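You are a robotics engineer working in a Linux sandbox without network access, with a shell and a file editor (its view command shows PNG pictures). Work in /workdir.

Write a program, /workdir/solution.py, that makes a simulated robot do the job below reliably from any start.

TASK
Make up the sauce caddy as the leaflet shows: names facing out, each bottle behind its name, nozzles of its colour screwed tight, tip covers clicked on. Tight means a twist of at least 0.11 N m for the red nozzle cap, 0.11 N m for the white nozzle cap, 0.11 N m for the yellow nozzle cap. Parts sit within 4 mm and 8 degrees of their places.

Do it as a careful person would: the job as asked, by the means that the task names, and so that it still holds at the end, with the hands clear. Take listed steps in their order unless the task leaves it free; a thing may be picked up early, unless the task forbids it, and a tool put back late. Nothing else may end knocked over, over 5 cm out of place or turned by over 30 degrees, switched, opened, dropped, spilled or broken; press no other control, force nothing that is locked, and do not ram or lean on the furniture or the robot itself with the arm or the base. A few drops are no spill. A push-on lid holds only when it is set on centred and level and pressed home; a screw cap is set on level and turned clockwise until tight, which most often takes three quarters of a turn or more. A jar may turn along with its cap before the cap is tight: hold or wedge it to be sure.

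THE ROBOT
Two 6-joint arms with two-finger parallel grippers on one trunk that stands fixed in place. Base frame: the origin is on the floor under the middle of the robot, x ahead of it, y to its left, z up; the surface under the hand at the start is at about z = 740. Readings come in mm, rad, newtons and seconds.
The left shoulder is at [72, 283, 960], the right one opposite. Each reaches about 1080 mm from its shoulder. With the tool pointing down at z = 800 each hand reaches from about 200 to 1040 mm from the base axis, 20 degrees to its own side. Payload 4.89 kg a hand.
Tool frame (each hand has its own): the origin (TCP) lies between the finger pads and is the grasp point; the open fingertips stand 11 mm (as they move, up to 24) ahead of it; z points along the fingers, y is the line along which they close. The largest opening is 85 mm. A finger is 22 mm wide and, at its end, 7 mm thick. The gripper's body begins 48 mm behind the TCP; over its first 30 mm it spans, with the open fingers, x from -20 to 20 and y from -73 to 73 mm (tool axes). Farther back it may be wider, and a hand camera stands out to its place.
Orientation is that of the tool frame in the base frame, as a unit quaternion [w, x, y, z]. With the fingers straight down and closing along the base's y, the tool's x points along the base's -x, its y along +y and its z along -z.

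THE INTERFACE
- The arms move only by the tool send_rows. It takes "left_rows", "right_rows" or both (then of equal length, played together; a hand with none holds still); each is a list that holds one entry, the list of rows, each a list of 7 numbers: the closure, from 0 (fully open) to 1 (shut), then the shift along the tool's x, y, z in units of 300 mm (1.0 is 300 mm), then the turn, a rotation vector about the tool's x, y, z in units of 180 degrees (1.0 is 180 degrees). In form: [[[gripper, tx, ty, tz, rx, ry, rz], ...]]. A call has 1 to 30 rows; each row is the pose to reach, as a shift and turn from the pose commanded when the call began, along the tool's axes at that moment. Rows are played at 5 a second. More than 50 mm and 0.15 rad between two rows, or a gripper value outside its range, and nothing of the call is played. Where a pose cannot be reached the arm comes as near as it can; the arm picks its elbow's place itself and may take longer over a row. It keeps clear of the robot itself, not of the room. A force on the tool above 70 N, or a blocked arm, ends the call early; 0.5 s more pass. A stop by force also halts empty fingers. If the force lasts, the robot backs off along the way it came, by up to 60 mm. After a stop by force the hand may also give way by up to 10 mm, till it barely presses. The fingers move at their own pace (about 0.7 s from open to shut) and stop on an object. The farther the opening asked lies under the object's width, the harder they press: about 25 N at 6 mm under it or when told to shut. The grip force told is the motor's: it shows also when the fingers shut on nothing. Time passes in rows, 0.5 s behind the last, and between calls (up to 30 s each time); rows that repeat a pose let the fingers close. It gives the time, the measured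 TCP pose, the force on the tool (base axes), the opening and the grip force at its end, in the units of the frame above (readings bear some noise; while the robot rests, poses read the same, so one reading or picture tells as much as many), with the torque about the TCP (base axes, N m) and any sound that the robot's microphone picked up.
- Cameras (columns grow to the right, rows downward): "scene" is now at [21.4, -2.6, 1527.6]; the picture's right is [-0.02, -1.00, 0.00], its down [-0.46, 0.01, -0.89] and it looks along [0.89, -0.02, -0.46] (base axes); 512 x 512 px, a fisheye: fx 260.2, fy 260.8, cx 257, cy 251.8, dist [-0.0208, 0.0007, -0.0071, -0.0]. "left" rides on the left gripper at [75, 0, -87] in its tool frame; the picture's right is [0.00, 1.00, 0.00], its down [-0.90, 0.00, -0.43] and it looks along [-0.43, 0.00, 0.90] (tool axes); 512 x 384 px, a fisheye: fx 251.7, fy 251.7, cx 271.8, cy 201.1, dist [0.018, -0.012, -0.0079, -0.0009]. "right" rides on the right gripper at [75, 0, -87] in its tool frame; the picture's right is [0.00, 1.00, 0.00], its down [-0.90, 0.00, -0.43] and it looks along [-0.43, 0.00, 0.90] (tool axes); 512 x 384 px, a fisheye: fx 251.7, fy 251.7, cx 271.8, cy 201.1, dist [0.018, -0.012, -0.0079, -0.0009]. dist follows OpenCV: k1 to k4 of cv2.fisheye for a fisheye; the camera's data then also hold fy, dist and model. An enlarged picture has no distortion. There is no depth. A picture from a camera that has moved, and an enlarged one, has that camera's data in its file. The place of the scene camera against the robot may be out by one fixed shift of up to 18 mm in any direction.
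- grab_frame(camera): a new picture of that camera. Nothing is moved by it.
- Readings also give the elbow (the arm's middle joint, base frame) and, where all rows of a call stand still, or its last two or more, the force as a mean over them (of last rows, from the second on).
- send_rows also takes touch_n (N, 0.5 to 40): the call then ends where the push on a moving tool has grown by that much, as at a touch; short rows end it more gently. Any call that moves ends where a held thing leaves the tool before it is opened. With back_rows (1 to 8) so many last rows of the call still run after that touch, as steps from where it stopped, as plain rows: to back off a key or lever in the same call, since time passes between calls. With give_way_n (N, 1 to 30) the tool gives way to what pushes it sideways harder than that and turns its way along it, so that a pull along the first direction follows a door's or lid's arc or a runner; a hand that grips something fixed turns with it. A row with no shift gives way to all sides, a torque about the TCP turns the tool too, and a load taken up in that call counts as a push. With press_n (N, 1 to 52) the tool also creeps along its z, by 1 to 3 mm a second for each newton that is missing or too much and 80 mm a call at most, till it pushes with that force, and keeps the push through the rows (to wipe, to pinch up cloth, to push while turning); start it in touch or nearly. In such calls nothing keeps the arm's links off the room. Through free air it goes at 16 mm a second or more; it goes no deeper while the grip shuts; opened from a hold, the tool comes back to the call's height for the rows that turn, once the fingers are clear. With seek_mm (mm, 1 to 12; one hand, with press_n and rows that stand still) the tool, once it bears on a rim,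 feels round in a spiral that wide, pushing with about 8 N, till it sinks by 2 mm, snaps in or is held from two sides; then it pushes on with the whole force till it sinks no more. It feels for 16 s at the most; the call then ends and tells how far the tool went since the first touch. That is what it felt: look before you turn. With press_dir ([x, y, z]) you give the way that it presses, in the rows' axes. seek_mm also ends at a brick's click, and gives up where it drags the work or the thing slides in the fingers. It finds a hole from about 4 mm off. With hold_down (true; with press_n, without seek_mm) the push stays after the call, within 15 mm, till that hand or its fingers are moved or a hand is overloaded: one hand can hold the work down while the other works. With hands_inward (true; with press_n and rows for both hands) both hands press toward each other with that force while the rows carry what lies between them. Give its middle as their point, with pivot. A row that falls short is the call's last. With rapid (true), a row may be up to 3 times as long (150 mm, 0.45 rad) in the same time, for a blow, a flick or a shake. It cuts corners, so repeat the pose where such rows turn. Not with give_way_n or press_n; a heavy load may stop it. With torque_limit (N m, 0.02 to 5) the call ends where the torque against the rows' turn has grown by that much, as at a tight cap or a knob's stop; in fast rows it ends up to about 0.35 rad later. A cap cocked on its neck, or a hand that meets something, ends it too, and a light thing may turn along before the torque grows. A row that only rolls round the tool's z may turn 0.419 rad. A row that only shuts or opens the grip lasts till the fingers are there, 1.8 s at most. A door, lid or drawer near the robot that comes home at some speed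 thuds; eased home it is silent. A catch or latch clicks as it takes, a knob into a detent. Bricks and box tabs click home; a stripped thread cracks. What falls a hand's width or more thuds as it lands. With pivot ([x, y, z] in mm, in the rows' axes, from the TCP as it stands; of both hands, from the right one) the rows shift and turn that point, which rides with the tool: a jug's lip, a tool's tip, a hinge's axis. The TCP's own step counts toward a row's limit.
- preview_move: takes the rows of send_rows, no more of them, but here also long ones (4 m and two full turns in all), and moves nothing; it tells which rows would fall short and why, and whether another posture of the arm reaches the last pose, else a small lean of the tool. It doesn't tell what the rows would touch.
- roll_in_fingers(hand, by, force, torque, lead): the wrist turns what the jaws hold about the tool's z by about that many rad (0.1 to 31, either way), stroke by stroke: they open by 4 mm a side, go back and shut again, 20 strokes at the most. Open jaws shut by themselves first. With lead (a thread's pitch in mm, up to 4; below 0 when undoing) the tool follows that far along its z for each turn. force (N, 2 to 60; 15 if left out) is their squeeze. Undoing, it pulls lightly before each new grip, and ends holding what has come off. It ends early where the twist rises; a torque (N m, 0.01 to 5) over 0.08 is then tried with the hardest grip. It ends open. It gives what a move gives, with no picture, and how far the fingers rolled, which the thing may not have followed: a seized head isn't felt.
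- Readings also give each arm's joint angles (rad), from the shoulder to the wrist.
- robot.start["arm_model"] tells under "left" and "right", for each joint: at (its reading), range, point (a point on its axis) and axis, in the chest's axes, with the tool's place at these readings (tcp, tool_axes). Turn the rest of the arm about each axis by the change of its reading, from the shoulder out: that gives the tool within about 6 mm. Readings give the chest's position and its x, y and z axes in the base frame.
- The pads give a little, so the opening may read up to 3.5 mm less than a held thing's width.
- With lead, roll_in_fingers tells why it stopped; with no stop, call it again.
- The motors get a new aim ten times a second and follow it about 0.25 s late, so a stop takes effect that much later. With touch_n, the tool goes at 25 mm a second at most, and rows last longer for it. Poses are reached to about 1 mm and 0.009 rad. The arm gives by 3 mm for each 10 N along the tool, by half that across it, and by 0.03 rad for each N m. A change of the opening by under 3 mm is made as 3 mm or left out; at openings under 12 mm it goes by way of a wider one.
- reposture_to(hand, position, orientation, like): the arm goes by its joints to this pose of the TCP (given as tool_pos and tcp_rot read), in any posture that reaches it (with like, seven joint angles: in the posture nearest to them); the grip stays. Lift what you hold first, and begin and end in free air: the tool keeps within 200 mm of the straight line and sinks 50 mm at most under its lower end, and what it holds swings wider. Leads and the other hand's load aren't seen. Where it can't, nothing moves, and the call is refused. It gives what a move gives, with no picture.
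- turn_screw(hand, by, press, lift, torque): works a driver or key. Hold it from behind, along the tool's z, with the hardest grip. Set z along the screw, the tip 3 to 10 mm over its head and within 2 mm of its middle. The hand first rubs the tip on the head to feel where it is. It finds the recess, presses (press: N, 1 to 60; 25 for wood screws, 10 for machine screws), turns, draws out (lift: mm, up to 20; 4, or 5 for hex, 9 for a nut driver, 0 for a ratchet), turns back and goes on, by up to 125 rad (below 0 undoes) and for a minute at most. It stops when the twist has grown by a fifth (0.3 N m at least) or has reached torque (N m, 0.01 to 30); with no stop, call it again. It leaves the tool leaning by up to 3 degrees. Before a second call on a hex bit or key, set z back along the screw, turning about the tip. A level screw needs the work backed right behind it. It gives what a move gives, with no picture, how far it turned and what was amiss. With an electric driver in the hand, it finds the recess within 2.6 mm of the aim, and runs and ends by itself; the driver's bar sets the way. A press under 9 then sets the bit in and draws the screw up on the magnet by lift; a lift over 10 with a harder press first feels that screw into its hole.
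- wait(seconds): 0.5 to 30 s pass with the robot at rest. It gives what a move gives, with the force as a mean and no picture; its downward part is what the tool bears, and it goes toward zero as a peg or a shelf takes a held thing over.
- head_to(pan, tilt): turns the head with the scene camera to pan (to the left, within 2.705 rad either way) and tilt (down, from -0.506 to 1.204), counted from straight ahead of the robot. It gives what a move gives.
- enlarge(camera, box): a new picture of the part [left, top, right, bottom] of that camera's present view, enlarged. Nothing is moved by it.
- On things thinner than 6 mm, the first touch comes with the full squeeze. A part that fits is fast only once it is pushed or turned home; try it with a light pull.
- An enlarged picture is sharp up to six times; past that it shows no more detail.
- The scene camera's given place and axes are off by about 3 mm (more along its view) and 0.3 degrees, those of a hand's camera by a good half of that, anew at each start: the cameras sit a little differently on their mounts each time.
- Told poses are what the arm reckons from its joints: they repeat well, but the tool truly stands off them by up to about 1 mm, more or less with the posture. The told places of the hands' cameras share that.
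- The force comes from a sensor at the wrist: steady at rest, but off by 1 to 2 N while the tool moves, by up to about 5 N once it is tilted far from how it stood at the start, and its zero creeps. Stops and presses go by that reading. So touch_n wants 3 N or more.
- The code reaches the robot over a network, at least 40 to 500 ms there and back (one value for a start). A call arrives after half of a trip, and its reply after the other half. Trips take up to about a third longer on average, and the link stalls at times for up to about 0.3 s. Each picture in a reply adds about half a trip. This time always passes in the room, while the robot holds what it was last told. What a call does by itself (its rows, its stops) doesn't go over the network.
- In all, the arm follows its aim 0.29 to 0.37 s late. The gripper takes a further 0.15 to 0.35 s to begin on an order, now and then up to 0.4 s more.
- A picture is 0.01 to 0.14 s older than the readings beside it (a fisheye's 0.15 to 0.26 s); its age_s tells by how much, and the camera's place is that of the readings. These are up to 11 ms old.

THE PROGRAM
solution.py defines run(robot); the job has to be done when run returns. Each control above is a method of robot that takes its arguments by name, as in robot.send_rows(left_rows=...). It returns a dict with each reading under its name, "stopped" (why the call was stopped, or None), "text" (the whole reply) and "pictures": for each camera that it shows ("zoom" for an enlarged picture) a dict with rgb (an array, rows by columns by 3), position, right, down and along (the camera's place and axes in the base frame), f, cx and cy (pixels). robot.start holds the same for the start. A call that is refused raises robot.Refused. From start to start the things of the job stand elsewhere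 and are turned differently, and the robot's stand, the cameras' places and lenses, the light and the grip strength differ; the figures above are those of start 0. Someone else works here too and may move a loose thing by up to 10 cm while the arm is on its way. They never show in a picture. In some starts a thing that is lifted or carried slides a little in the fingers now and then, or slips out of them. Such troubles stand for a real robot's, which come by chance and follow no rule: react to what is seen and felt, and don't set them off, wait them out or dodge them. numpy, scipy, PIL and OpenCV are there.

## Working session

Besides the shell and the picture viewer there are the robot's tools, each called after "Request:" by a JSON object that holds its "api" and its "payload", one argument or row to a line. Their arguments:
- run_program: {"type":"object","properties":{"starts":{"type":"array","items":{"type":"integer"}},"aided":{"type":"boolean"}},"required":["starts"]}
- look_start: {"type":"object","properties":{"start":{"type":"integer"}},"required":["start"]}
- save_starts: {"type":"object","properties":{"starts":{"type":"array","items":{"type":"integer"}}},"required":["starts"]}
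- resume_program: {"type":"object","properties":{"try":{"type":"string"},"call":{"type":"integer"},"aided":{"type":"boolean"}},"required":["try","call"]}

Start 0 reads:
time_s: 0.0
left_tool_pos: [702.0, 341.9, 1010.1]
left_tcp_rot: [0.0, 0.0, 1.0, 0.0]
left_contact_force: [0.0, 0.0, 0.0]
left_ft_torque: [0.0, 0.0, 0.0]
left_grip_width: 85.1
left_grip_force: 0.1
left_joint angles: [-0.087, 0.372, 0.0, 1.466, 1.84, 1.571, -0.087]
left_elbow: [215.0, 427.0, 1355.8]
right_tool_pos: [677.3, -300.8, 1063.9]
right_tcp_rot: [0.0, 0.0, 1.0, 0.0]
right_contact_force: [0.0, 0.0, 0.0]
right_ft_torque: [0.0, 0.0, 0.0]
right_grip_width: 85.1
right_grip_force: 0.0
right_joint angles: [-0.024, 0.302, 0.0, 1.421, 1.724, 1.571, -0.023]
right_elbow: [187.0, -416.0, 1366.0]
chest position: [-0.1, 0.1, 960.0]
chest axes: [[1.0, -0.0002, 0.0], [0.0002, 1.0, 0.0], [0.0, 0.0, 1.0]]
head pan, tilt: [-0.024, 0.476]
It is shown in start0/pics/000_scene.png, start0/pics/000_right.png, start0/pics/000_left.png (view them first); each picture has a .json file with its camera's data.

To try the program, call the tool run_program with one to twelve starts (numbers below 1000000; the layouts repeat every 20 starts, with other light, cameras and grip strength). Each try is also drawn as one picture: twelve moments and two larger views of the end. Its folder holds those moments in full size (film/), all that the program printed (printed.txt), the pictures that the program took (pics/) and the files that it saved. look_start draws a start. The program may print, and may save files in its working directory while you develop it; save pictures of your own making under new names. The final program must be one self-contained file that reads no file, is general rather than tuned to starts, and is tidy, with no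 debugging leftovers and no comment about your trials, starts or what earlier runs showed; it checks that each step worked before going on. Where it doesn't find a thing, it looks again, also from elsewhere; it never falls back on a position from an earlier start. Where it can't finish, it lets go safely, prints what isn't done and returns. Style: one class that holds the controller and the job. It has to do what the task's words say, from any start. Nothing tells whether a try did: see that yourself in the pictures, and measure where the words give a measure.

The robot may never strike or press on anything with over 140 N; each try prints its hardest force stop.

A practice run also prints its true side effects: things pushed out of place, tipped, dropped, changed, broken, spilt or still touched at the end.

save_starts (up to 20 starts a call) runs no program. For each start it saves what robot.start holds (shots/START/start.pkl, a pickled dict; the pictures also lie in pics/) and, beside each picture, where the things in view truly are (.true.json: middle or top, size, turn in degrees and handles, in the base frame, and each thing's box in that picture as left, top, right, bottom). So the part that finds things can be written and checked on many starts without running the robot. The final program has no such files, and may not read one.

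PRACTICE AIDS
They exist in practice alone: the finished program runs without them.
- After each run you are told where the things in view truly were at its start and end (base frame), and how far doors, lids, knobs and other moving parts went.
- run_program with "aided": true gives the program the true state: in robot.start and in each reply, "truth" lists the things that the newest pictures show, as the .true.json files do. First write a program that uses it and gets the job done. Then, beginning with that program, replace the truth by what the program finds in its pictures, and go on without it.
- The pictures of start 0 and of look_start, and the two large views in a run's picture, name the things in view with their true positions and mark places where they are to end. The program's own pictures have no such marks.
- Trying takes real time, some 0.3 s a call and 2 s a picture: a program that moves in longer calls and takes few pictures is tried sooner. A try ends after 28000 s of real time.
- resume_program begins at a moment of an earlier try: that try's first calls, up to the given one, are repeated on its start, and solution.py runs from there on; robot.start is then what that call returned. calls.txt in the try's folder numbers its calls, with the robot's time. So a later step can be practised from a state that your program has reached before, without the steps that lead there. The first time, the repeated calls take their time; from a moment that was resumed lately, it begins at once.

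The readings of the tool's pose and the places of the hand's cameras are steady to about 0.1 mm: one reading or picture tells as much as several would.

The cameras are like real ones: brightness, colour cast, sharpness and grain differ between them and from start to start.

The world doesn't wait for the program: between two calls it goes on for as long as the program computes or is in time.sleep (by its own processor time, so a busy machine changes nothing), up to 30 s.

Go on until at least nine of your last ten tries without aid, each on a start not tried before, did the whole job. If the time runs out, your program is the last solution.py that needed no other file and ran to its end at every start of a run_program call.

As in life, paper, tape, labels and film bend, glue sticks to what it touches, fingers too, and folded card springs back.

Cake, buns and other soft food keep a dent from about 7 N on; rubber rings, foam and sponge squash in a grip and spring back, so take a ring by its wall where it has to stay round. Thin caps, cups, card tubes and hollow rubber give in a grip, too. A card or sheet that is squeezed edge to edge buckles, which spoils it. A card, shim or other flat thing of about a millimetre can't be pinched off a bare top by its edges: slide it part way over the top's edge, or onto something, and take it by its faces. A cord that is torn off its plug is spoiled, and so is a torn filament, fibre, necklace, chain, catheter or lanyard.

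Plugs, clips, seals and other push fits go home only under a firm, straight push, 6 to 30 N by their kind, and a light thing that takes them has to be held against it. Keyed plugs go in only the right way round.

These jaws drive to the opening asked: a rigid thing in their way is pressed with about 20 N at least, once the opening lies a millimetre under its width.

```bash
cd /workdir; ls -laR . | head -50; cat start0/pics/*.json; nproc; free -g; python3 -c "import cv2, scipy, numpy, sys; print(cv2.__version__, scipy.__version__, numpy.__version__, sys.version)"
```

```text
.:
total 16
drwxr-xr-x  4 agent agent 4096 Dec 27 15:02 .
drwxr-xr-x 22 root  root  4096 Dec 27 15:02 ..
drwxr-xr-x  2 agent agent 4096 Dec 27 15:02 pics
drwxr-xr-x  3 agent agent 4096 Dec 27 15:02 start0

./pics:
total 8
drwxr-xr-x 2 agent agent 4096 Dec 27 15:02 .
drwxr-xr-x 4 agent agent 4096 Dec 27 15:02 ..

./start0:
total 12
drwxr-xr-x 3 agent agent 4096 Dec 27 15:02 .
drwxr-xr-x 4 agent agent 4096 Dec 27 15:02 ..
drwxr-xr-x 2 agent agent 4096 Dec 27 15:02 pics

./start0/pics:
total 924
drwxr-xr-x 2 agent agent   4096 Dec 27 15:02 .
drwxr-xr-x 3 agent agent   4096 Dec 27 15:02 ..
-rw-r--r-- 1 agent agent    271 Jan  1  1970 000_left.json
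-rw-r--r-- 1 agent agent 267488 Jan  1  1970 000_left.png
-rw-r--r-- 1 agent agent    269 Jan  1  1970 000_right.json
-rw-r--r-- 1 agent agent 322452 Jan  1  1970 000_right.png
-rw-r--r-- 1 agent agent    269 Jan  1  1970 000_scene.json
-rw-r--r-- 1 agent agent 330110 Jan  1  1970 000_scene.png
{"position": [627.0, 341.6, 1097.2], "right": [-0.0002, 1.0, -0.0002], "down": [0.9026, 0.0003, 0.4305], "along": [0.4305, -0.0001, -0.9026], "f": 251.7, "cx": 271.8, "cy": 201.1, "fy": 251.7, "dist": [0.018, -0.012, -0.0079, -0.0009], "model": "fisheye", "age_s": 0.213}{"position": [602.0, -301.5, 1150.7], "right": [0.0001, 1.0, -0.0002], "down": [0.9026, -0.0, 0.4304], "along": [0.4304, -0.0002, -0.9026], "f": 251.7, "cx": 271.8, "cy": 201.1, "fy": 251.7, "dist": [0.018, -0.012, -0.0079, -0.0009], "model": "fisheye", "age_s": 0.155}{"position": [21.4, -2.6, 1527.6], "right": [-0.0243, -0.9997, 0.0], "down": [-0.459, 0.0111, -0.8883], "along": [0.8881, -0.0216, -0.4592], "f": 260.2, "cx": 257.0, "cy": 251.8, "fy": 260.8, "dist": [-0.0208, 0.0007, -0.0071, -0.0], "model": "fisheye", "age_s": 0.236}2
               total        used        free      shared  buff/cache   available
Mem:               3           0           3           0           0           3
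Swap:              0           0           0
4.12.0 1.16.1 2.3.5 3.13.15 (main, Aug  5 2026, 12:25:43) [GCC 15.3.0]
```

View /workdir/start0/pics/000_scene.png

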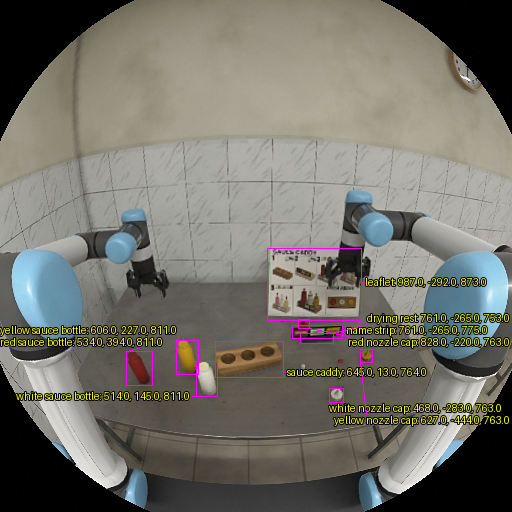

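View /workdir/start0/pics/000_right.png

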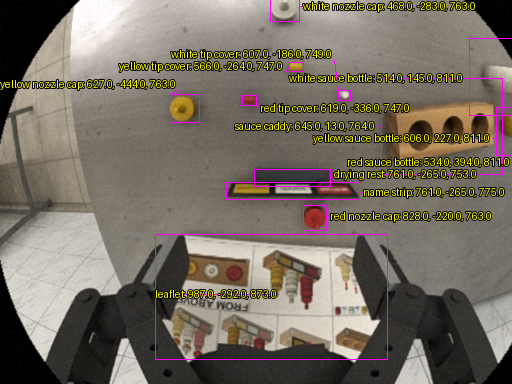

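View /workdir/start0/pics/000_left.png

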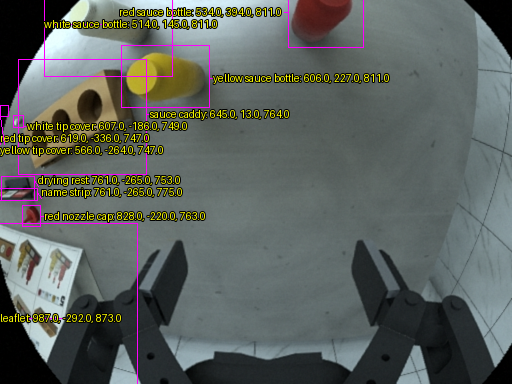

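Request:
{"api": "save_starts", "payload": {
  "starts": [0,1,2,3,4,5,6,7,8,9,10,11,12,13,14,15,16,17,18,19]
}}

```text
shots/0: start.pkl, pics/000_scene.true.json, pics/000_right.true.json, pics/000_left.true.json
shots/1: start.pkl, pics/000_scene.true.json, pics/000_right.true.json, pics/000_left.true.json
shots/2: start.pkl, pics/000_scene.true.json, pics/000_right.true.json, pics/000_left.true.json
shots/3: start.pkl, pics/000_scene.true.json, pics/000_right.true.json, pics/000_left.true.json
shots/4: start.pkl, pics/000_scene.true.json, pics/000_right.true.json, pics/000_left.true.json
shots/5: start.pkl, pics/000_scene.true.json, pics/000_right.true.json, pics/000_left.true.json
shots/6: start.pkl, pics/000_scene.true.json, pics/000_right.true.json, pics/000_left.true.json
shots/7: start.pkl, pics/000_scene.true.json, pics/000_right.true.json, pics/000_left.true.json
shots/8: start.pkl, pics/000_scene.true.json, pics/000_right.true.json, pics/000_left.true.json
shots/9: start.pkl, pics/000_scene.true.json, pics/000_right.true.json, pics/000_left.true.json
shots/10: start.pkl, pics/000_scene.true.json, pics/000_right.true.json, pics/000_left.true.json
shots/11: start.pkl, pics/000_scene.true.json, pics/000_right.true.json, pics/000_left.true.json
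shots/12: start.pkl, pics/000_scene.true.json, pics/000_right.true.json, pics/000_left.true.json
shots/13: start.pkl, pics/000_scene.true.json, pics/000_right.true.json, pics/000_left.true.json
shots/14: start.pkl, pics/000_scene.true.json, pics/000_right.true.json, pics/000_left.true.json
shots/15: start.pkl, pics/000_scene.true.json, pics/000_right.true.json, pics/000_left.true.json
shots/16: start.pkl, pics/000_scene.true.json, pics/000_right.true.json, pics/000_left.true.json
shots/17: start.pkl, pics/000_scene.true.json, pics/000_right.true.json, pics/000_left.true.json
shots/18: start.pkl, pics/000_scene.true.json, pics/000_right.true.json, pics/000_left.true.json
shots/19: start.pkl, pics/000_scene.true.json, pics/000_right.true.json, pics/000_left.true.json
```

```bash
cd /workdir; ls -R shots/0; cat shots/0/pics/000_scene.true.json; echo; cat shots/0/pics/000_right.true.json; python3 -c "
import pickle
s=pickle.load(open('shots/0/start.pkl','rb'))
for k,v in s.items():
    if k=='pictures':
        for c,p in v.items(): print(c,{a:(b.shape if hasattr(b,'shape') and b.ndim==3 else b) for a,b in p.items()})
    else: print(k,repr(v))
"
```

```text
shots/0:
pics
start.pkl

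shots/0/pics:
000_left.json
000_left.png
000_left.true.json
000_right.json
000_right.png
000_right.true.json
000_scene.json
000_scene.png
000_scene.true.json
{"time_s": 0.0, "things": [{"name": "sauce caddy", "centre": [645.0, 13.0, 764.0], "size": [230.0, 90.0, 49.0], "yaw": 104.0, "tilt": 0, "foot_top_z": [740.0, 789.0], "box": [215, 341, 283, 377]}, {"name": "name strip", "centre": [761.0, -265.0, 775.0], "size": [208.0, 4.0, 55.0], "yaw": -90.0, "tilt": 0, "foot_top_z": [748.0, 803.0], "box": [292, 325, 342, 338]}, {"name": "red sauce bottle", "centre": [534.0, 394.0, 811.0], "size": [50.0, 50.0, 142.0], "yaw": 9.0, "tilt": 0, "foot_top_z": [740.0, 882.0], "box": [126, 351, 152, 385]}, {"name": "white sauce bottle", "centre": [514.0, 145.0, 811.0], "size": [50.0, 50.0, 142.0], "yaw": -60.0, "tilt": 0, "foot_top_z": [740.0, 882.0], "box": [196, 361, 217, 396]}, {"name": "yellow sauce bottle", "centre": [606.0, 227.0, 811.0], "size": [50.0, 50.0, 142.0], "yaw": -88.0, "tilt": 0, "foot_top_z": [740.0, 882.0], "box": [176, 340, 198, 374]}, {"name": "red nozzle cap", "centre": [828.0, -220.0, 763.0], "size": [42.0, 42.0, 47.0], "yaw": 165.0, "tilt": 0, "foot_top_z": [740.0, 787.0], "box": [298, 319, 309, 328]}, {"name": "red tip cover", "centre": [619.0, -336.0, 747.0], "size": [14.0, 14.0, 19.0], "yaw": -99.0, "tilt": 90, "foot_top_z": [740.0, 754.0]}, {"name": "white nozzle cap", "centre": [468.0, -283.0, 763.0], "size": [42.0, 42.0, 47.0], "yaw": 70.0, "tilt": 0, "foot_top_z": [740.0, 787.0], "box": [329, 388, 343, 402]}, {"name": "white tip cover", "centre": [607.0, -186.0, 749.0], "size": [14.0, 14.0, 19.0], "yaw": -63.0, "tilt": 0, "foot_top_z": [740.0, 759.0]}, {"name": "yellow nozzle cap", "centre": [627.0, -444.0, 763.0], "size": [42.0, 42.0, 47.0], "yaw": -140.0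, "tilt": 0, "foot_top_z": [740.0, 787.0], "box": [360, 349, 372, 362]}, {"name": "yellow tip cover", "centre": [566.0, -264.0, 747.0], "size": [14.0, 14.0, 19.0], "yaw": 87.0, "tilt": 90, "foot_top_z": [740.0, 754.0]}, {"name": "drying rest", "centre": [761.0, -265.0, 753.0], "size": [130.0, 50.0, 26.0], "yaw": -90.0, "tilt": 0, "foot_top_z": [740.0, 766.0], "box": [300, 333, 333, 343]}, {"name": "leaflet", "centre": [987.0, -292.0, 873.0], "size": [420.0, 193.0, 265.0], "yaw": -95.0, "tilt": 0, "foot_top_z": [740.0, 1005.0], "box": [267, 248, 361, 320]}]}
{"time_s": 0.0, "things": [{"name": "sauce caddy", "centre": [645.0, 13.0, 764.0], "size": [230.0, 90.0, 49.0], "yaw": 104.0, "tilt": 0, "foot_top_z": [740.0, 789.0], "box": [381, 78, 502, 174]}, {"name": "name strip", "centre": [761.0, -265.0, 775.0], "size": [208.0, 4.0, 55.0], "yaw": -90.0, "tilt": 0, "foot_top_z": [748.0, 803.0], "box": [226, 182, 359, 199]}, {"name": "red sauce bottle", "centre": [534.0, 394.0, 811.0], "size": [50.0, 50.0, 142.0], "yaw": 9.0, "tilt": 0, "foot_top_z": [740.0, 882.0], "box": [530, 96, 545, 124]}, {"name": "white sauce bottle", "centre": [514.0, 145.0, 811.0], "size": [50.0, 50.0, 142.0], "yaw": -60.0, "tilt": 0, "foot_top_z": [740.0, 882.0], "box": [469, 38, 543, 115]}, {"name": "yellow sauce bottle", "centre": [606.0, 227.0, 811.0], "size": [50.0, 50.0, 142.0], "yaw": -88.0, "tilt": 0, "foot_top_z": [740.0, 882.0], "box": [496, 107, 550, 155]}, {"name": "red nozzle cap", "centre": [828.0, -220.0, 763.0], "size": [42.0, 42.0, 47.0], "yaw": 165.0, "tilt": 0, "foot_top_z": [740.0, 787.0], "box": [303, 205, 326, 230]}, {"name": "red tip cover", "centre": [619.0, -336.0, 747.0], "size": [14.0, 14.0, 19.0], "yaw": -99.0, "tilt": 90, "foot_top_z": [740.0, 754.0], "box": [242, 95, 256, 105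]}, {"name": "white nozzle cap", "centre": [468.0, -283.0, 763.0], "size": [42.0, 42.0, 47.0], "yaw": 70.0, "tilt": 0, "foot_top_z": [740.0, 787.0], "box": [270, -5, 299, 21]}, {"name": "white tip cover", "centre": [607.0, -186.0, 749.0], "size": [14.0, 14.0, 19.0], "yaw": -63.0, "tilt": 0, "foot_top_z": [740.0, 759.0], "box": [338, 90, 350, 100]}, {"name": "yellow nozzle cap", "centre": [627.0, -444.0, 763.0], "size": [42.0, 42.0, 47.0], "yaw": -140.0, "tilt": 0, "foot_top_z": [740.0, 787.0], "box": [169, 94, 199, 122]}, {"name": "yellow tip cover", "centre": [566.0, -264.0, 747.0], "size": [14.0, 14.0, 19.0], "yaw": 87.0, "tilt": 90, "foot_top_z": [740.0, 754.0], "box": [289, 62, 303, 71]}, {"name": "drying rest", "centre": [761.0, -265.0, 753.0], "size": [130.0, 50.0, 26.0], "yaw": -90.0, "tilt": 0, "foot_top_z": [740.0, 766.0], "box": [254, 169, 330, 186]}, {"name": "leaflet", "centre": [987.0, -292.0, 873.0], "size": [420.0, 193.0, 265.0], "yaw": -95.0, "tilt": 0, "foot_top_z": [740.0, 1005.0], "box": [155, 234, 387, 359]}]}stopped None
text 'time_s: 0.0\nleft_tool_pos: [702.0, 341.9, 1010.1]\nleft_tcp_rot: [0.0, 0.0, 1.0, 0.0]\nleft_contact_force: [0.0, 0.0, 0.0]\nleft_ft_torque: [0.0, 0.0, 0.0]\nleft_grip_width: 85.1\nleft_grip_force: 0.1\nleft_joint angles: [-0.087, 0.372, 0.0, 1.466, 1.84, 1.571, -0.087]\nleft_elbow: [215.0, 427.0, 1355.8]\nright_tool_pos: [677.3, -300.8, 1063.9]\nright_tcp_rot: [0.0, 0.0, 1.0, 0.0]\nright_contact_force: [0.0, 0.0, 0.0]\nright_ft_torque: [0.0, 0.0, 0.0]\nright_grip_width: 85.1\nright_grip_force: 0.0\nright_joint angles: [-0.024, 0.302, 0.0, 1.421, 1.724, 1.571, -0.023]\nright_elbow: [187.0, -416.0, 1366.0]\nchest position: [-0.1, 0.1, 960.0]\nchest axes: [[1.0, -0.0002, 0.0], [0.0002, 1.0, 0.0], [0.0, 0.0, 1.0]]\nhead pan, tilt: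 [-0.024, 0.476]'
time_s 0.0
left_tool_pos [702.0, 341.9, 1010.1]
left_tcp_rot [0.0, 0.0, 1.0, 0.0]
left_contact_force [0.0, 0.0, 0.0]
left_ft_torque [0.0, 0.0, 0.0]
left_grip_width 85.1
left_grip_force 0.1
left_joint angles [-0.087, 0.372, 0.0, 1.466, 1.84, 1.571, -0.087]
left_elbow [215.0, 427.0, 1355.8]
right_tool_pos [677.3, -300.8, 1063.9]
right_tcp_rot [0.0, 0.0, 1.0, 0.0]
right_contact_force [0.0, 0.0, 0.0]
right_ft_torque [0.0, 0.0, 0.0]
right_grip_width 85.1
right_grip_force 0.0
right_joint angles [-0.024, 0.302, 0.0, 1.421, 1.724, 1.571, -0.023]
right_elbow [187.0, -416.0, 1366.0]
chest position [-0.1, 0.1, 960.0]
chest axes [[1.0, -0.0002, 0.0], [0.0002, 1.0, 0.0], [0.0, 0.0, 1.0]]
head pan, tilt [-0.024, 0.476]
scene {'position': array([  21.4,   -2.6, 1527.6]), 'right': array([-0.0243, -0.9997,  0.    ]), 'down': array([-0.459 ,  0.0111, -0.8883]), 'along': array([ 0.8881, -0.0216, -0.4592]), 'f': 260.2, 'cx': 257.0, 'cy': 251.8, 'fy': 260.8, 'dist': array([-0.0208,  0.0007, -0.0071, -0.    ]), 'model': 'fisheye', 'age_s': 0.236, 'rgb': (512, 512, 3)}
right {'position': array([ 602. , -301.5, 1150.7]), 'right': array([ 1.e-04,  1.e+00, -2.e-04]), 'down': array([ 0.9026, -0.    ,  0.4304]), 'along': array([ 4.304e-01, -2.000e-04, -9.026e-01]), 'f': 251.7, 'cx': 271.8, 'cy': 201.1, 'fy': 251.7, 'dist': array([ 0.018 , -0.012 , -0.0079, -0.0009]), 'model': 'fisheye', 'age_s': 0.155, 'rgb': (384, 512, 3)}
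left {'position': array([ 627. ,  341.6, 1097.2]), 'right': array([-2.e-04,  1.e+00, -2.e-04]), 'down': array([9.026e-01, 3.000e-04, 4.305e-01]), 'along': array([ 4.305e-01, -1.000e-04, -9.026e-01]), 'f': 251.7, 'cx': 271.8, 'cy': 201.1, 'fy': 251.7, 'dist': array([ 0.018 , -0.012 , -0.0079, -0.0009]), 'model': 'fisheye', 'age_s': 0.213, 'rgb': (384, 512, 3)}
arm_model {'left': {'at': [-0.08779, 0.37263, 0.0, 1.46608, 1.83888, 1.57062, -0.08779], 'range': [[-2.96706, 2.96706], [-1.65806, 1.95477], [0.0, 0.0], [0.03491, 2.86234], [-1.15192, 4.76475], [-2.96706, 2.96706], [-3.05433, 3.05433]], 'point': [[60.0, 420.0, 0.0], [72.1, 282.5, 0.0], [72.1, 282.5, 0.0], [214.7, 426.6, 395.8], [591.3, 459.8, 292.1], [602.4, 333.3, 292.1], [702.1, 342.0, 192.1]], 'axis': [[0.0, 0.0, -1.0], [-0.0878, 0.9961, 0.0], [0.0, 0.0, 0.0], [-0.0878, 0.9961, 0.0], [0.0878, -0.9961, 0.0], [0.9961, 0.0878, 0.0002], [-0.0002, 0.0002, 1.0]], 'slides': [False, False, False, False, False, False, False], 'tcp': [702.1, 342.0, 50.1], 'tool_axes': [[-1.0, -0.0001, -0.0002], [-0.0001, 1.0, -0.0002], [0.0002, -0.0002, -1.0]]}, 'right': {'at': [-0.02409, 0.30264, 0.0, 1.42105, 1.72386, 1.5708, -0.02356], 'range': [[-2.96706, 2.96706], [-1.65806, 1.95477], [0.0, 0.0], [0.03491, 2.86234], [-1.15192, 4.76475], [-2.96706, 2.96706], [-3.05433, 3.05433]], 'point': [[60.0, -420.0, 0.0], [63.3, -282.0, 0.0], [63.3, -282.0, 0.0], [186.8, -416.0, 405.7], [574.1, -425.4, 346.0], [577.2, -298.4, 346.0], [677.2, -300.8, 246.0]], 'axis': [[0.0, 0.0, 1.0], [0.024, 0.9997, 0.0], [0.0, 0.0, 0.0], [0.024, 0.9997, 0.0], [-0.024, -0.9997, 0.0], [-0.9997, 0.024, -0.0002], [0.0002, -0.0001, -1.0]], 'slides': [False, False, False, False, False, False, False], 'tcp': [677.2, -300.8, 103.9], 'tool_axes': [[-1.0, 0.0005, -0.0002],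 [0.0005, 1.0, -0.0001], [0.0002, -0.0001, -1.0]]}}
```

```bash
cd /workdir; cat > summ.py <<'E'
import json,pickle,numpy as np
for i in range(20):
    T={}
    for c in ['scene','left','right']:
        for t in json.load(open(f'shots/{i}/pics/000_{c}.true.json'))['things']: T[t['name']]=t
    s=pickle.load(open(f'shots/{i}/start.pkl','rb'))
    print('==',i,'L',s['left_tool_pos'],'R',s['right_tool_pos'],'head',s['head pan, tilt'],'chest',s['chest position'], s['pictures']['scene']['position'])
    print('  '+'; '.join(f"{n.replace(' sauce','').replace('nozzle ','').replace(' cover','')} {[int(x) for x in t['centre']]} y{int(t['yaw'])}"+(f" t{t['tilt']}" if t['tilt'] else '') for n,t in T.items()))
    print('  sizes',{n.split()[-1]:[int(x) for x in t['size']] for n,t in T.items()}, 'table',T['sauce caddy']['foot_top_z'][0])
E
python3 summ.py
```

```text
== 0 L [702.0, 341.9, 1010.1] R [677.3, -300.8, 1063.9] head [-0.024, 0.476] chest [-0.1, 0.1, 960.0] [  21.4   -2.6 1527.6]
  sauce caddy [645, 13, 764] y104; name strip [761, -265, 775] y-90; red bottle [534, 394, 811] y9; white bottle [514, 145, 811] y-60; yellow bottle [606, 227, 811] y-88; red cap [828, -220, 763] y165; red tip [619, -336, 747] y-99 t90; white cap [468, -283, 763] y70; white tip [607, -186, 749] y-63; yellow cap [627, -444, 763] y-140; yellow tip [566, -264, 747] y87 t90; drying rest [761, -265, 753] y-90; leaflet [987, -292, 873] y-95
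  sizes {'caddy': [230, 90, 49], 'strip': [208, 4, 55], 'bottle': [50, 50, 142], 'cap': [42, 42, 47], 'cover': [14, 14, 19], 'rest': [130, 50, 26], 'leaflet': [420, 193, 265]} table 740.0
== 1 L [545.3, 132.0, 1021.0] R [519.6, -375.5, 1039.5] head [-0.106, 0.798] chest [0.1, -0.0, 960.1] [   6.7   -9.9 1495.1]
  sauce caddy [721, -146, 764] y92; name strip [800, -347, 775] y-91; red bottle [819, 242, 811] y-141; white bottle [768, 103, 811] y-53; yellow bottle [593, 173, 811] y-60; red cap [591, -145, 763] y180; red tip [752, -536, 747] y-21 t90; white cap [634, -374, 763] y-48; white tip [656, -296, 747] y-125 t90; yellow cap [567, -19, 763] y118; yellow tip [723, -430, 747] y-113 t90; drying rest [800, -347, 753] y-91
  sizes {'caddy': [230, 90, 49], 'strip': [208, 4, 55], 'bottle': [50, 50, 142], 'cap': [42, 42, 47], 'cover': [14, 14, 19], 'rest': [130, 50, 26]} table 740.0
== 2 L [648.2, 258.8, 1005.3] R [603.1, -311.8, 1034.7] head [0.236, 0.785] chest [0.1, -0.0, 959.8] [   5.5   21.9 1496.3]
  sauce caddy [622, -74, 764] y-80; name strip [759, -326, 775] y-96; red bottle [500, 344, 811] y36; white bottle [750, 102, 811] y7; yellow bottle [598, 277, 811] y-111; red cap [483, -236, 763] y-45; red tip [733, -472, 747] y21 t90; white cap [742, -113, 763] y4; white tip [767, -195, 747] y-139 t90; yellow cap [597, -310, 763] y-98; yellow tip [675, -293, 749] y-107; drying rest [759, -326, 753] y-96; leaflet [943, -405, 873] y-85
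  sizes {'caddy': [230, 90, 49], 'strip': [208, 4, 55], 'bottle': [50, 50, 142], 'cap': [42, 42, 47], 'cover': [14, 14, 19], 'rest': [130, 50, 26], 'leaflet': [420, 193, 265]} table 740.0
== 3 L [585.5, 185.2, 1088.3] R [698.9, -369.8, 1027.6] head [0.328, 0.637] chest [0.2, -0.1, 959.9] [  10.3   32.7 1510.9]
  sauce caddy [626, -2, 764] y-94; name strip [711, -317, 775] y-89; red bottle [606, 443, 811] y31; white bottle [477, 114, 811] y0; yellow bottle [744, 308, 811] y-96; red cap [439, -397, 763] y-45; red tip [522, -376, 747] y-63 t90; white cap [437, -7, 763] y31; white tip [572, -194, 747] y-54 t90; yellow cap [783, -191, 763] y135; yellow tip [651, -276, 747] y-96 t90; drying rest [711, -317, 753] y-89; leaflet [985, -181, 873] y-90
  sizes {'caddy': [230, 90, 49], 'strip': [208, 4, 55], 'bottle': [50, 50, 142], 'cap': [42, 42, 47], 'cover': [14, 14, 19], 'rest': [130, 50, 26], 'leaflet': [420, 193, 265]} table 740.0
== 4 L [596.1, 207.6, 1062.6] R [729.5, -344.9, 998.3] head [-0.031, 0.745] chest [-0.1, -0.3, 960.0] [  10.3   -3.  1500.2]
  sauce caddy [714, -58, 764] y-87; name strip [736, -371, 775] y-90; red bottle [851, 410, 811] y-135; white bottle [640, 137, 811] y-71; yellow bottle [884, 156, 811] y-135; red cap [892, -304, 763] y47; red tip [674, -502, 747] y-42 t90; white cap [904, -119, 763] y74; white tip [801, -170, 747] y60 t90; yellow cap [620, -295, 763] y81; yellow tip [832, -324, 747] y84 t90; drying rest [736, -371, 753] y-90; leaflet [1082, -261, 873] y-90
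  sizes {'caddy': [230, 90, 49], 'strip': [208, 4, 55], 'bottle': [50, 50, 142], 'cap': [42, 42, 47], 'cover': [14, 14, 19], 'rest': [130, 50, 26], 'leaflet': [420, 193, 265]} table 740.0
== 5 L [595.2, 112.0, 1033.6] R [641.4, -461.5, 1096.5] head [0.026, 0.426] chest [0.0, -0.0, 960.1] [  22.7    2.8 1533.2]
  sauce caddy [807, -92, 764] y-87; name strip [898, -371, 775] y-90; red bottle [676, 278, 811] y172; white bottle [911, 27, 811] y-118; yellow bottle [665, 183, 811] y150; red cap [649, -260, 763] y-97; red tip [781, -476, 749] y-69; white cap [609, -496, 763] y159; white tip [738, -245, 747] y-4 t90; yellow cap [923, -92, 763] y77; yellow tip [824, -406, 747] y173 t90; drying rest [898, -371, 753] y-90
  sizes {'caddy': [230, 90, 49], 'strip': [208, 4, 55], 'bottle': [50, 50, 142], 'cap': [42, 42, 47], 'cover': [14, 14, 19], 'rest': [130, 50, 26]} table 740.0
== 6 L [582.3, 293.3, 1038.3] R [585.3, -197.8, 1043.1] head [0.0, 0.934] chest [0.2, -0.0, 960.0] [-1.600e+00 -1.000e-01  1.483e+03]
  sauce caddy [718, 106, 764] y-85; name strip [894, -154, 775] y-103; red bottle [758, 480, 811] y-167; white bottle [663, 277, 811] y135; yellow bottle [858, 295, 811] y-65; red cap [720, -93, 763] y-58; red tip [808, -194, 747] y44 t90; white cap [742, -241, 763] y-45; white tip [816, -97, 747] y22 t90; yellow cap [926, 156, 763] y164; yellow tip [715, -178, 747] y160 t90; drying rest [894, -154, 753] y-103
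  sizes {'caddy': [230, 90, 49], 'strip': [208, 4, 55], 'bottle': [50, 50, 142], 'cap': [42, 42, 47], 'cover': [14, 14, 19], 'rest': [130, 50, 26]} table 740.0
== 7 L [664.6, 300.8, 1097.3] R [540.6, -148.4, 1009.1] head [0.166, 0.813] chest [0.2, -0.1, 960.1] [   5.1   15.3 1493.7]
  sauce caddy [653, 103, 764] y-97; name strip [799, -62, 775] y-85; red bottle [763, 458, 811] y132; white bottle [562, 329, 811] y-100; yellow bottle [687, 344, 811] y-22; red cap [478, 101, 763] y-67; red tip [763, -263, 747] y-74 t90; white cap [625, -144, 763] y-100; white tip [555, 48, 747] y147 t90; yellow cap [565, -74, 763] y-131; yellow tip [599, -208, 749] y-110; drying rest [799, -62, 753] y-85
  sizes {'caddy': [230, 90, 49], 'strip': [208, 4, 55], 'bottle': [50, 50, 142], 'cap': [42, 42, 47], 'cover': [14, 14, 19], 'rest': [130, 50, 26]} table 740.0
== 8 L [513.8, 223.7, 1098.5] R [541.8, -142.1, 1013.5] head [0.164, 0.798] chest [0.0, -0.0, 960.0] [   6.    15.3 1495.1]
  sauce caddy [778, 88, 764] y7; name strip [866, -183, 775] y-96; red bottle [654, 495, 811] y-96; white bottle [857, 248, 811] y-89; yellow bottle [689, 350, 811] y-119; red cap [671, -36, 763] y174; red tip [820, -353, 747] y77 t90; white cap [619, -234, 763] y15; white tip [806, -87, 749] y-117; yellow cap [530, -190, 763] y-101; yellow tip [764, -103, 747] y136 t90; drying rest [866, -183, 753] y-96
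  sizes {'caddy': [230, 90, 49], 'strip': [208, 4, 55], 'bottle': [50, 50, 142], 'cap': [42, 42, 47], 'cover': [14, 14, 19], 'rest': [130, 50, 26]} table 740.0
== 9 L [713.4, 285.2, 1016.3] R [577.3, -211.9, 1036.4] head [0.005, 0.782] chest [-0.1, -0.0, 960.2] [8.3000e+00 6.0000e-01 1.4966e+03]
  sauce caddy [659, 18, 764] y-121; name strip [822, -205, 775] y-85; red bottle [602, 495, 811] y10; white bottle [759, 274, 811] y-117; yellow bottle [596, 255, 811] y2; red cap [526, -172, 763] y42; red tip [709, -397, 747] y97 t90; white cap [617, -226, 763] y82; white tip [696, -172, 747] y-35 t90; yellow cap [838, 21, 763] y-66; yellow tip [761, -266, 747] y9 t90; drying rest [822, -205, 753] y-85
  sizes {'caddy': [230, 90, 49], 'strip': [208, 4, 55], 'bottle': [50, 50, 142], 'cap': [42, 42, 47], 'cover': [14, 14, 19], 'rest': [130, 50, 26]} table 740.0
== 10 L [699.0, 299.9, 1044.2] R [526.8, -331.8, 1054.3] head [-0.178, 0.838] chest [-0.0, -0.1, 960.1] [   3.5  -16.1 1491.6]
  sauce caddy [750, -56, 764] y-89; name strip [855, -340, 775] y-95; red bottle [849, 347, 811] y91; white bottle [844, 22, 811] y-101; yellow bottle [699, 162, 811] y-98; red cap [692, -549, 763] y85; red tip [656, -338, 747] y-6 t90; white cap [882, -185, 763] y131; white tip [792, -219, 747] y-104 t90; yellow cap [682, -262, 763] y1; yellow tip [719, -325, 747] y-145 t90
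  sizes {'caddy': [230, 90, 49], 'strip': [208, 4, 55], 'bottle': [50, 50, 142], 'cap': [42, 42, 47], 'cover': [14, 14, 19]} table 740.0
== 11 L [546.2, 125.6, 1100.1] R [498.4, -415.7, 1058.6] head [-0.023, 0.796] chest [-0.2, -0.2, 960.0] [   7.4   -2.2 1495.4]
  sauce caddy [727, -127, 764] y-114; name strip [859, -420, 775] y-109; red bottle [664, 314, 811] y93; white bottle [808, 66, 811] y30; yellow bottle [725, 114, 811] y-94; red cap [564, -379, 763] y-113; red tip [782, -554, 747] y-75 t90; white cap [747, -365, 763] y71; white tip [746, -285, 749] y-111; yellow cap [720, -480, 763] y-36; yellow tip [788, -487, 747] y59 t90
  sizes {'caddy': [230, 90, 49], 'strip': [208, 4, 55], 'bottle': [50, 50, 142], 'cap': [42, 42, 47], 'cover': [14, 14, 19]} table 740.0
== 12 L [708.9, 385.9, 1000.1] R [604.6, -233.4, 1000.7] head [0.012, 0.771] chest [0.0, -0.2, 959.9] [8.8000e+00 1.1000e+00 1.4977e+03]
  sauce caddy [620, 47, 764] y175; name strip [849, -284, 775] y-105; red bottle [641, 469, 811] y85; white bottle [644, 168, 811] y78; yellow bottle [770, 343, 811] y-118; red cap [522, -153, 763] y-167; red tip [745, -367, 747] y-29 t90; white cap [662, -412, 763] y-31; white tip [703, -160, 747] y147 t90; yellow cap [581, -232, 763] y94; yellow tip [627, -290, 749] y-85; drying rest [849, -284, 753] y-105
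  sizes {'caddy': [230, 90, 49], 'strip': [208, 4, 55], 'bottle': [50, 50, 142], 'cap': [42, 42, 47], 'cover': [14, 14, 19], 'rest': [130, 50, 26]} table 740.0
== 13 L [528.2, 187.6, 1102.5] R [709.9, -365.6, 1018.9] head [-0.126, 0.759] chest [-0.1, 0.0, 960.0] [   8.8  -12.  1498.8]
  sauce caddy [632, -62, 764] y-100; name strip [799, -290, 775] y-79; red bottle [650, 358, 811] y-100; white bottle [625, 132, 811] y-90; yellow bottle [660, 223, 811] y-60; red cap [778, -91, 763] y16; red tip [647, -314, 747] y156 t90; white cap [602, -487, 763] y5; white tip [689, -211, 749] y-115; yellow cap [625, -225, 763] y-20; yellow tip [780, -422, 747] y-23 t90; drying rest [799, -290, 753] y-79; leaflet [989, -395, 873] y-92
  sizes {'caddy': [230, 90, 49], 'strip': [208, 4, 55], 'bottle': [50, 50, 142], 'cap': [42, 42, 47], 'cover': [14, 14, 19], 'rest': [130, 50, 26], 'leaflet': [420, 193, 265]} table 740.0
== 14 L [542.3, 142.3, 1043.3] R [693.4, -404.5, 1018.1] head [0.089, 0.412] chest [-0.1, -0.1, 959.9] [  22.5    9.7 1534.7]
  sauce caddy [767, -122, 764] y-163; name strip [924, -332, 775] y-86; red bottle [895, 263, 811] y-88; white bottle [769, 7, 811] y-52; yellow bottle [910, 150, 811] y-58; red cap [778, -562, 763] y-31; red tip [866, -517, 747] y-69 t90; white cap [772, -345, 763] y-169; white tip [848, -303, 747] y12 t90; yellow cap [780, -261, 763] y-155; yellow tip [864, -418, 749] y-75; drying rest [924, -332, 753] y-86; leaflet [1086, -443, 873] y-86
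  sizes {'caddy': [230, 90, 49], 'strip': [208, 4, 55], 'bottle': [50, 50, 142], 'cap': [42, 42, 47], 'cover': [14, 14, 19], 'rest': [130, 50, 26], 'leaflet': [420, 193, 265]} table 740.0
== 15 L [680.0, 226.9, 1014.6] R [579.0, -317.7, 1079.6] head [-0.241, 1.025] chest [0.0, 0.0, 959.9] [ -10.7  -18.4 1475.8]
  sauce caddy [628, -70, 764] y-89; name strip [764, -385, 775] y-86; red bottle [525, 203, 811] y-174; white bottle [728, 10, 811] y-111; yellow bottle [704, 202, 811] y148; red cap [556, -453, 763] y-99; red tip [596, -369, 747] y-168 t90; white cap [490, -225, 763] y20; white tip [707, -217, 747] y-33 t90; yellow cap [502, -104, 763] y-177; yellow tip [576, -290, 749] y-119; drying rest [764, -385, 753] y-86
  sizes {'caddy': [230, 90, 49], 'strip': [208, 4, 55], 'bottle': [50, 50, 142], 'cap': [42, 42, 47], 'cover': [14, 14, 19], 'rest': [130, 50, 26]} table 740.0
== 16 L [664.1, 287.6, 1015.5] R [536.2, -164.0, 1095.9] head [0.11, 0.85] chest [-0.2, 0.2, 960.0] [   3.5    9.9 1490.3]
  sauce caddy [482, 72, 764] y5; name strip [718, -182, 775] y-93; red bottle [478, 400, 811] y76; white bottle [667, 75, 811] y57; yellow bottle [655, 263, 811] y-79; red cap [554, -186, 763] y-4; red tip [644, -341, 747] y-90 t90; white cap [552, -416, 763] y114; white tip [679, -58, 749] y-96; yellow cap [436, 172, 763] y46; yellow tip [510, -114, 747] y-2 t90; drying rest [718, -182, 753] y-93; leaflet [899, -198, 873] y-86
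  sizes {'caddy': [230, 90, 49], 'strip': [208, 4, 55], 'bottle': [50, 50, 142], 'cap': [42, 42, 47], 'cover': [14, 14, 19], 'rest': [130, 50, 26], 'leaflet': [420, 193, 265]} table 740.0
== 17 L [527.6, 189.8, 994.3] R [497.2, -258.7, 1082.2] head [-0.122, 0.745] chest [-0.0, -0.1, 960.0] [   9.5  -11.8 1500.2]
  sauce caddy [822, -70, 764] y-84; name strip [909, -346, 775] y-87; red bottle [895, 293, 811] y-98; white bottle [810, 169, 811] y-177; yellow bottle [905, 181, 811] y-125; red cap [985, -148, 763] y147; red tip [811, -415, 747] y130 t90; white cap [635, -167, 763] y-58; white tip [817, -266, 747] y-103 t90; yellow cap [720, -181, 763] y157; yellow tip [720, -234, 749] y-55
  sizes {'caddy': [230, 90, 49], 'strip': [208, 4, 55], 'bottle': [50, 50, 142], 'cap': [42, 42, 47], 'cover': [14, 14, 19]} table 740.0
== 18 L [578.0, 178.4, 1018.9] R [607.3, -243.6, 1023.0] head [0.201, 0.829] chest [-0.2, 0.1, 960.0] [   3.6   18.3 1492.3]
  sauce caddy [803, -12, 764] y-94; name strip [907, -275, 775] y-93; red bottle [662, 324, 811] y-1; white bottle [726, 162, 811] y2; yellow bottle [713, 245, 811] y115; red cap [649, -247, 763] y128; red tip [820, -377, 747] y-142 t90; white cap [768, -310, 763] y-45; white tip [783, -195, 747] y-70 t90; yellow cap [947, 99, 763] y-27; yellow tip [840, -212, 747] y-50 t90; drying rest [907, -275, 753] y-93
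  sizes {'caddy': [230, 90, 49], 'strip': [208, 4, 55], 'bottle': [50, 50, 142], 'cap': [42, 42, 47], 'cover': [14, 14, 19], 'rest': [130, 50, 26]} table 740.0
== 19 L [618.9, 200.7, 1000.6] R [547.0, -283.7, 1016.4] head [-0.103, 0.857] chest [-0.1, -0.1, 960.0] [   3.2   -9.3 1489.8]
  sauce caddy [635, -12, 764] y-15; name strip [771, -288, 775] y-98; red bottle [674, 415, 811] y8; white bottle [667, 141, 811] y-125; yellow bottle [768, 196, 811] y-87; red cap [553, -414, 763] y-12; red tip [610, -308, 749] y-66; white cap [690, -470, 763] y173; white tip [698, -138, 747] y-32 t90; yellow cap [841, -146, 763] y95; yellow tip [705, -284, 747] y62 t90; drying rest [771, -288, 753] y-98
  sizes {'caddy': [230, 90, 49], 'strip': [208, 4, 55], 'bottle': [50, 50, 142], 'cap': [42, 42, 47], 'cover': [14, 14, 19], 'rest': [130, 50, 26]} table 740.0
```

```bash
cd /workdir; mkdir -p v; python3 -c "
import pickle,cv2,numpy as np
ims=[]
for i in range(20):
    s=pickle.load(open(f'shots/{i}/start.pkl','rb'))
    im=s['pictures']['scene']['rgb'][210:450,80:432].copy()
    cv2.putText(im,str(i),(5,20),0,0.7,(255,0,0),2)
    ims.append(im)
rows=[np.hstack(ims[i*4:i*4+4]) for i in range(5)]
cv2.imwrite('v/all.png',np.vstack(rows)[...,::-1])
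"
```

```text
(no output)
```

View /workdir/v/all.png

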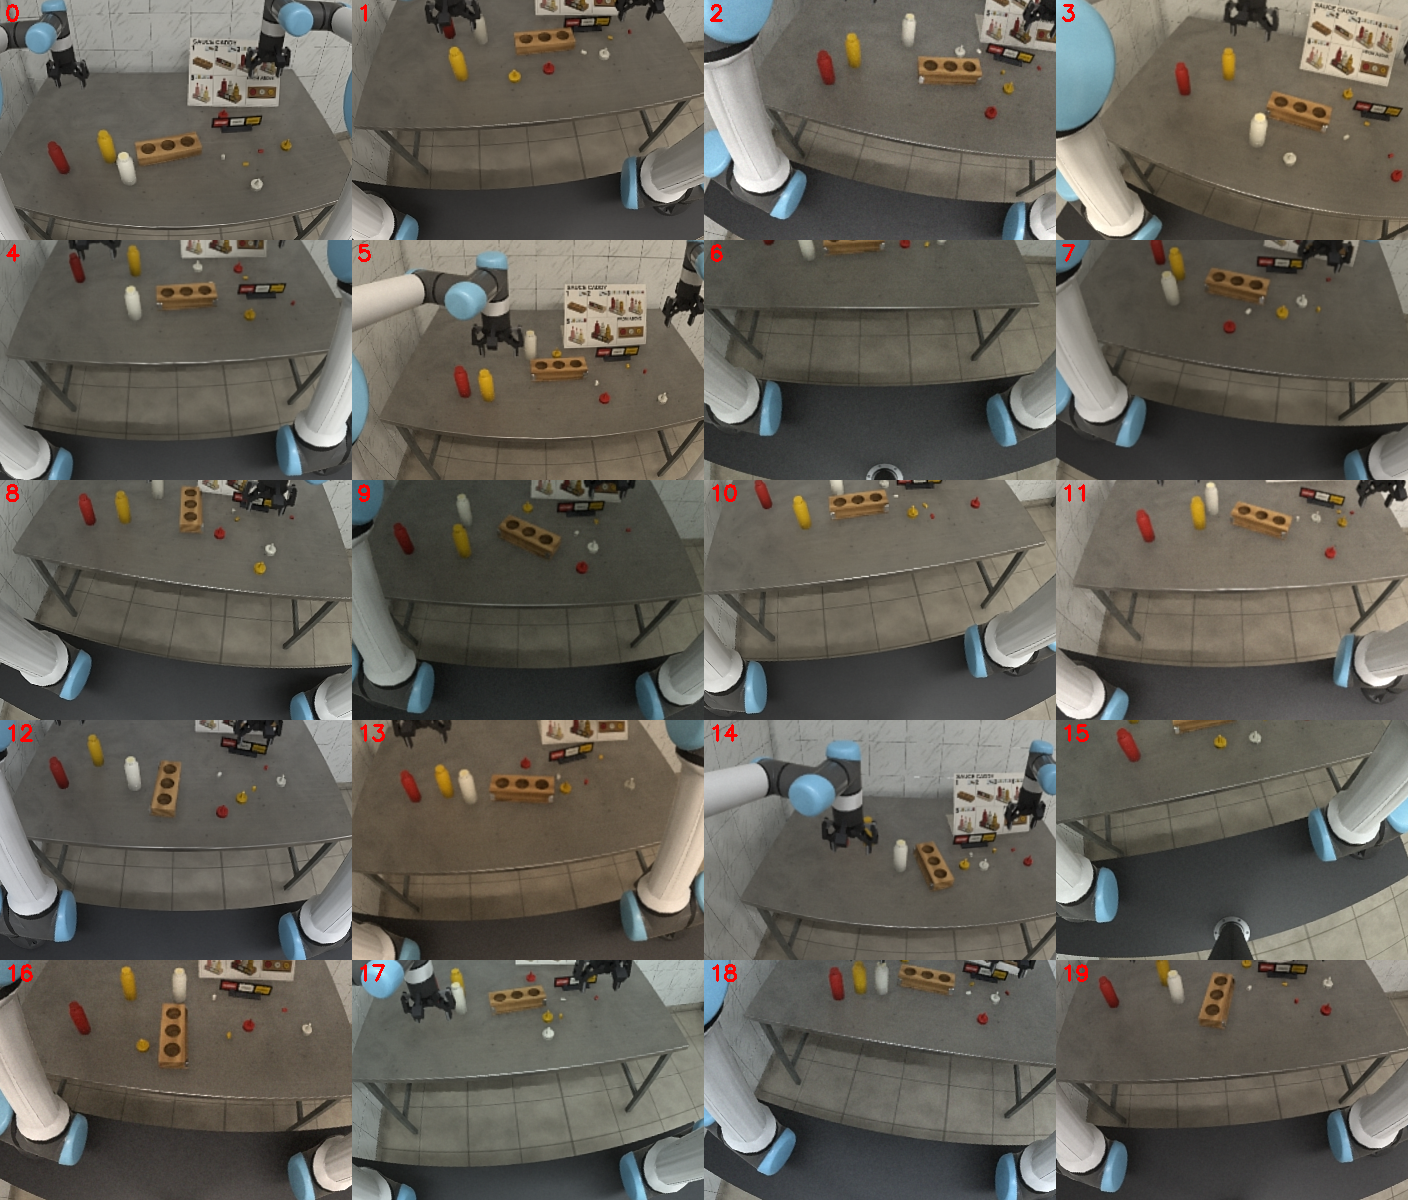

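```bash
cd /workdir; cat > solution.py <<'E'
import numpy as np, cv2
from scipy.spatial.transform import Rotation as Rot
def proj(p,P):
    d=np.array(P,float)-p['position']
    x,y,z=d@p['right'],d@p['down'],d@p['along']
    r=np.hypot(x,y); th=np.arctan2(r,z); k=p['dist']
    td=th*(1+k[0]*th**2+k[1]*th**4+k[2]*th**6+k[3]*th**8)
    return p['cx']+p['f']*td*x/r,p['cy']+p['fy']*td*y/r
def run(robot):
    print([m for m in dir(robot) if not m.startswith('_')])
    T={t['name']:t for t in robot.start['truth']} if isinstance(robot.start['truth'],list) else robot.start['truth']
    print(robot.start['truth'])
    r=robot.send_rows(right_rows=[[[0,0.1*i/3,-0.1*i,-0.05*i,0,0,0] for i in range(1,9)]])
    print(r['text']); print(r.keys(), r['pictures'].keys())
    r=robot.head_to(pan=-0.1,tilt=0.7)
    print(r['text']); print(r.keys(), r['pictures'].keys())
    r=robot.grab_frame(camera='scene'); p=r['pictures']['scene']
    print(r['text']); print(r.keys())
    u,v=proj(p,T['leaflet']['centre'])
    r=robot.enlarge(camera='scene',box=[u-55,v-45,u+55,v+45])
    print(r['text'],{k:v for k,v in r['pictures']['zoom'].items() if k!='rgb'},r['pictures']['zoom']['rgb'].shape)
    for n in ['sauce caddy','name strip']:
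        u,v=proj(p,T[n]['centre'])
        r=robot.enlarge(camera='scene',box=[u-42,v-42,u+42,v+42])
E
```

```text
(no output)
```

Request:
{"api": "run_program", "payload": {
  "starts": [3],
  "aided": true
}}

```text
start 3: the program ran to its end; ended at 4 s after 6 calls; force stops 0; side effects: none; picture: runs/002_start3/film.png
truly, at the start (base frame, mm): sauce caddy middle [626.0, -2.0, 764.0], turned -94.0 degrees; name strip middle [711.0, -317.0, 775.0], turned -89.0 degrees; red sauce bottle middle [606.0, 443.0, 811.0], turned 31.0 degrees; white sauce bottle middle [477.0, 114.0, 811.0], turned 0.0 degrees; yellow sauce bottle middle [744.0, 308.0, 811.0], turned -96.0 degrees; red nozzle cap middle [439.0, -397.0, 763.0], turned -45.0 degrees; red tip cover middle [522.0, -376.0, 747.0], turned -63.0 degrees; white nozzle cap middle [437.0, -7.0, 763.0], turned 31.0 degrees; white tip cover middle [572.0, -194.0, 747.0], turned -54.0 degrees; yellow nozzle cap middle [783.0, -191.0, 763.0], turned 135.0 degrees; yellow tip cover middle [651.0, -276.0, 747.0], turned -96.0 degrees; drying rest middle [711.0, -317.0, 753.0], turned -89.0 degrees; leaflet middle [985.0, -181.0, 873.0], turned -90.0 degrees
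truly, at the end (base frame, mm): sauce caddy middle [626.0, -2.0, 764.0], turned -94.0 degrees; name strip middle [711.0, -317.0, 775.0], turned -89.0 degrees; red sauce bottle middle [606.0, 443.0, 811.0], turned 31.0 degrees; white sauce bottle middle [477.0, 114.0, 811.0], turned 0.0 degrees; yellow sauce bottle middle [744.0, 308.0, 811.0], turned -96.0 degrees; red nozzle cap middle [439.0, -397.0, 763.0], turned -45.0 degrees; red tip cover middle [522.0, -376.0, 747.0], turned -63.0 degrees; white nozzle cap middle [437.0, -7.0, 763.0], turned 31.0 degrees; white tip cover middle [572.0, -194.0, 747.0], turned -54.0 degrees; yellow nozzle cap middle [783.0, -191.0, 763.0], turned 135.0 degrees; yellow tip cover middle [651.0, -276.0, 747.0], turned -96.0 degrees
tool_pos: [618.8, -609.0, 1147.4]
right_tcp_rot: [0.0, 0.0, 1.0, 0.0]
right_contact_force: [0.3, -0.2, 0.4]
right_ft_torque: [0.02, 0.06, 0.01]
right_grip_width: 85.2
right_grip_force: 0.0
right_joint angles: [-0.555, 0.195, 0.0, 1.344, 1.539, 1.571, -0.555]
right_elbow: [134.2, -458.0, 1377.1]
right joints allow a turn about the tool's z of: [3.491, -2.443]
chest position: [0.2, -0.1, 959.9]
chest axes: [[1.0, -0.0001, 0.0], [0.0001, 1.0, 0.0], [0.0, 0.0, 1.0]]
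head pan, tilt: [0.328, 0.637]
dict_keys(['stopped', 'text', 'time_s', 'left_tool_pos', 'left_tcp_rot', 'left_contact_force', 'left_ft_torque', 'left_grip_width', 'left_grip_force', 'left_joint angles', 'left_elbow', 'right_tool_pos', 'right_tcp_rot', 'right_contact_force', 'right_ft_torque', 'right_grip_width', 'right_grip_force', 'right_joint angles', 'right_elbow', "right joints allow a turn about the tool's z of", 'chest position', 'chest axes', 'head pan, tilt', 'truth', 'pictures']) dict_keys([])
time_s: 3.8
left_tool_pos: [585.4, 185.4, 1088.4]
left_tcp_rot: [0.0, 0.0, 1.0, 0.0]
left_contact_force: [-0.2, -0.4, 0.0]
left_ft_torque: [0.06, -0.03, 0.0]
left_grip_width: 85.2
left_grip_force: 0.0
left_joint angles: [0.185, 0.168, 0.0, 1.527, 1.695, 1.571, 0.185]
left_elbow: [128.2, 400.1, 1379.0]
right_tool_pos: [619.1, -609.5, 1147.5]
right_tcp_rot: [0.0, 0.0, 1.0, -0.001]
right_contact_force: [0.4, 0.2, 0.5]
right_ft_torque: [-0.01, 0.08, 0.01]
right_grip_width: 85.2
right_grip_force: 0.0
right_joint angles: [-0.555, 0.195, 0.0, 1.342, 1.539, 1.573, -0.555]
right_elbow: [134.2, -458.0, 1377.1]
chest position: [0.2, -0.1, 959.9]
chest axes: [[1.0, 0.0, 0.0], [0.0, 1.0, 0.0], [0.0, 0.0, 1.0]]
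head pan, tilt: [-0.099, 0.7]
dict_keys(['stopped', 'text', 'time_s', 'left_tool_pos', 'left_tcp_rot', 'left_contact_force', 'left_ft_torque', 'left_grip_width', 'left_grip_force', 'left_joint angles', 'left_elbow', 'right_tool_pos', 'right_tcp_rot', 'right_contact_force', 'right_ft_torque', 'right_grip_width', 'right_grip_force', 'right_joint angles', 'right_elbow', 'chest position', 'chest axes', 'head pan, tilt', 'truth', 'pictures']) dict_keys([])
taken
dict_keys(['stopped', 'text', 'taken', 'truth', 'pictures'])
4.41 times; it has an f, cx and cy of its own {'position': array([  12.2,   -9.9, 1504.6]), 'right': array([-0.0998, -0.995 ,  0.    ]), 'down': array([-0.6407,  0.0643, -0.7651]), 'along': array([ 0.7613, -0.0764, -0.6439]), 'f': 1146.9, 'cx': 177.8, 'cy': 414.6, 'age_s': 0.226} (512, 512, 3)
```

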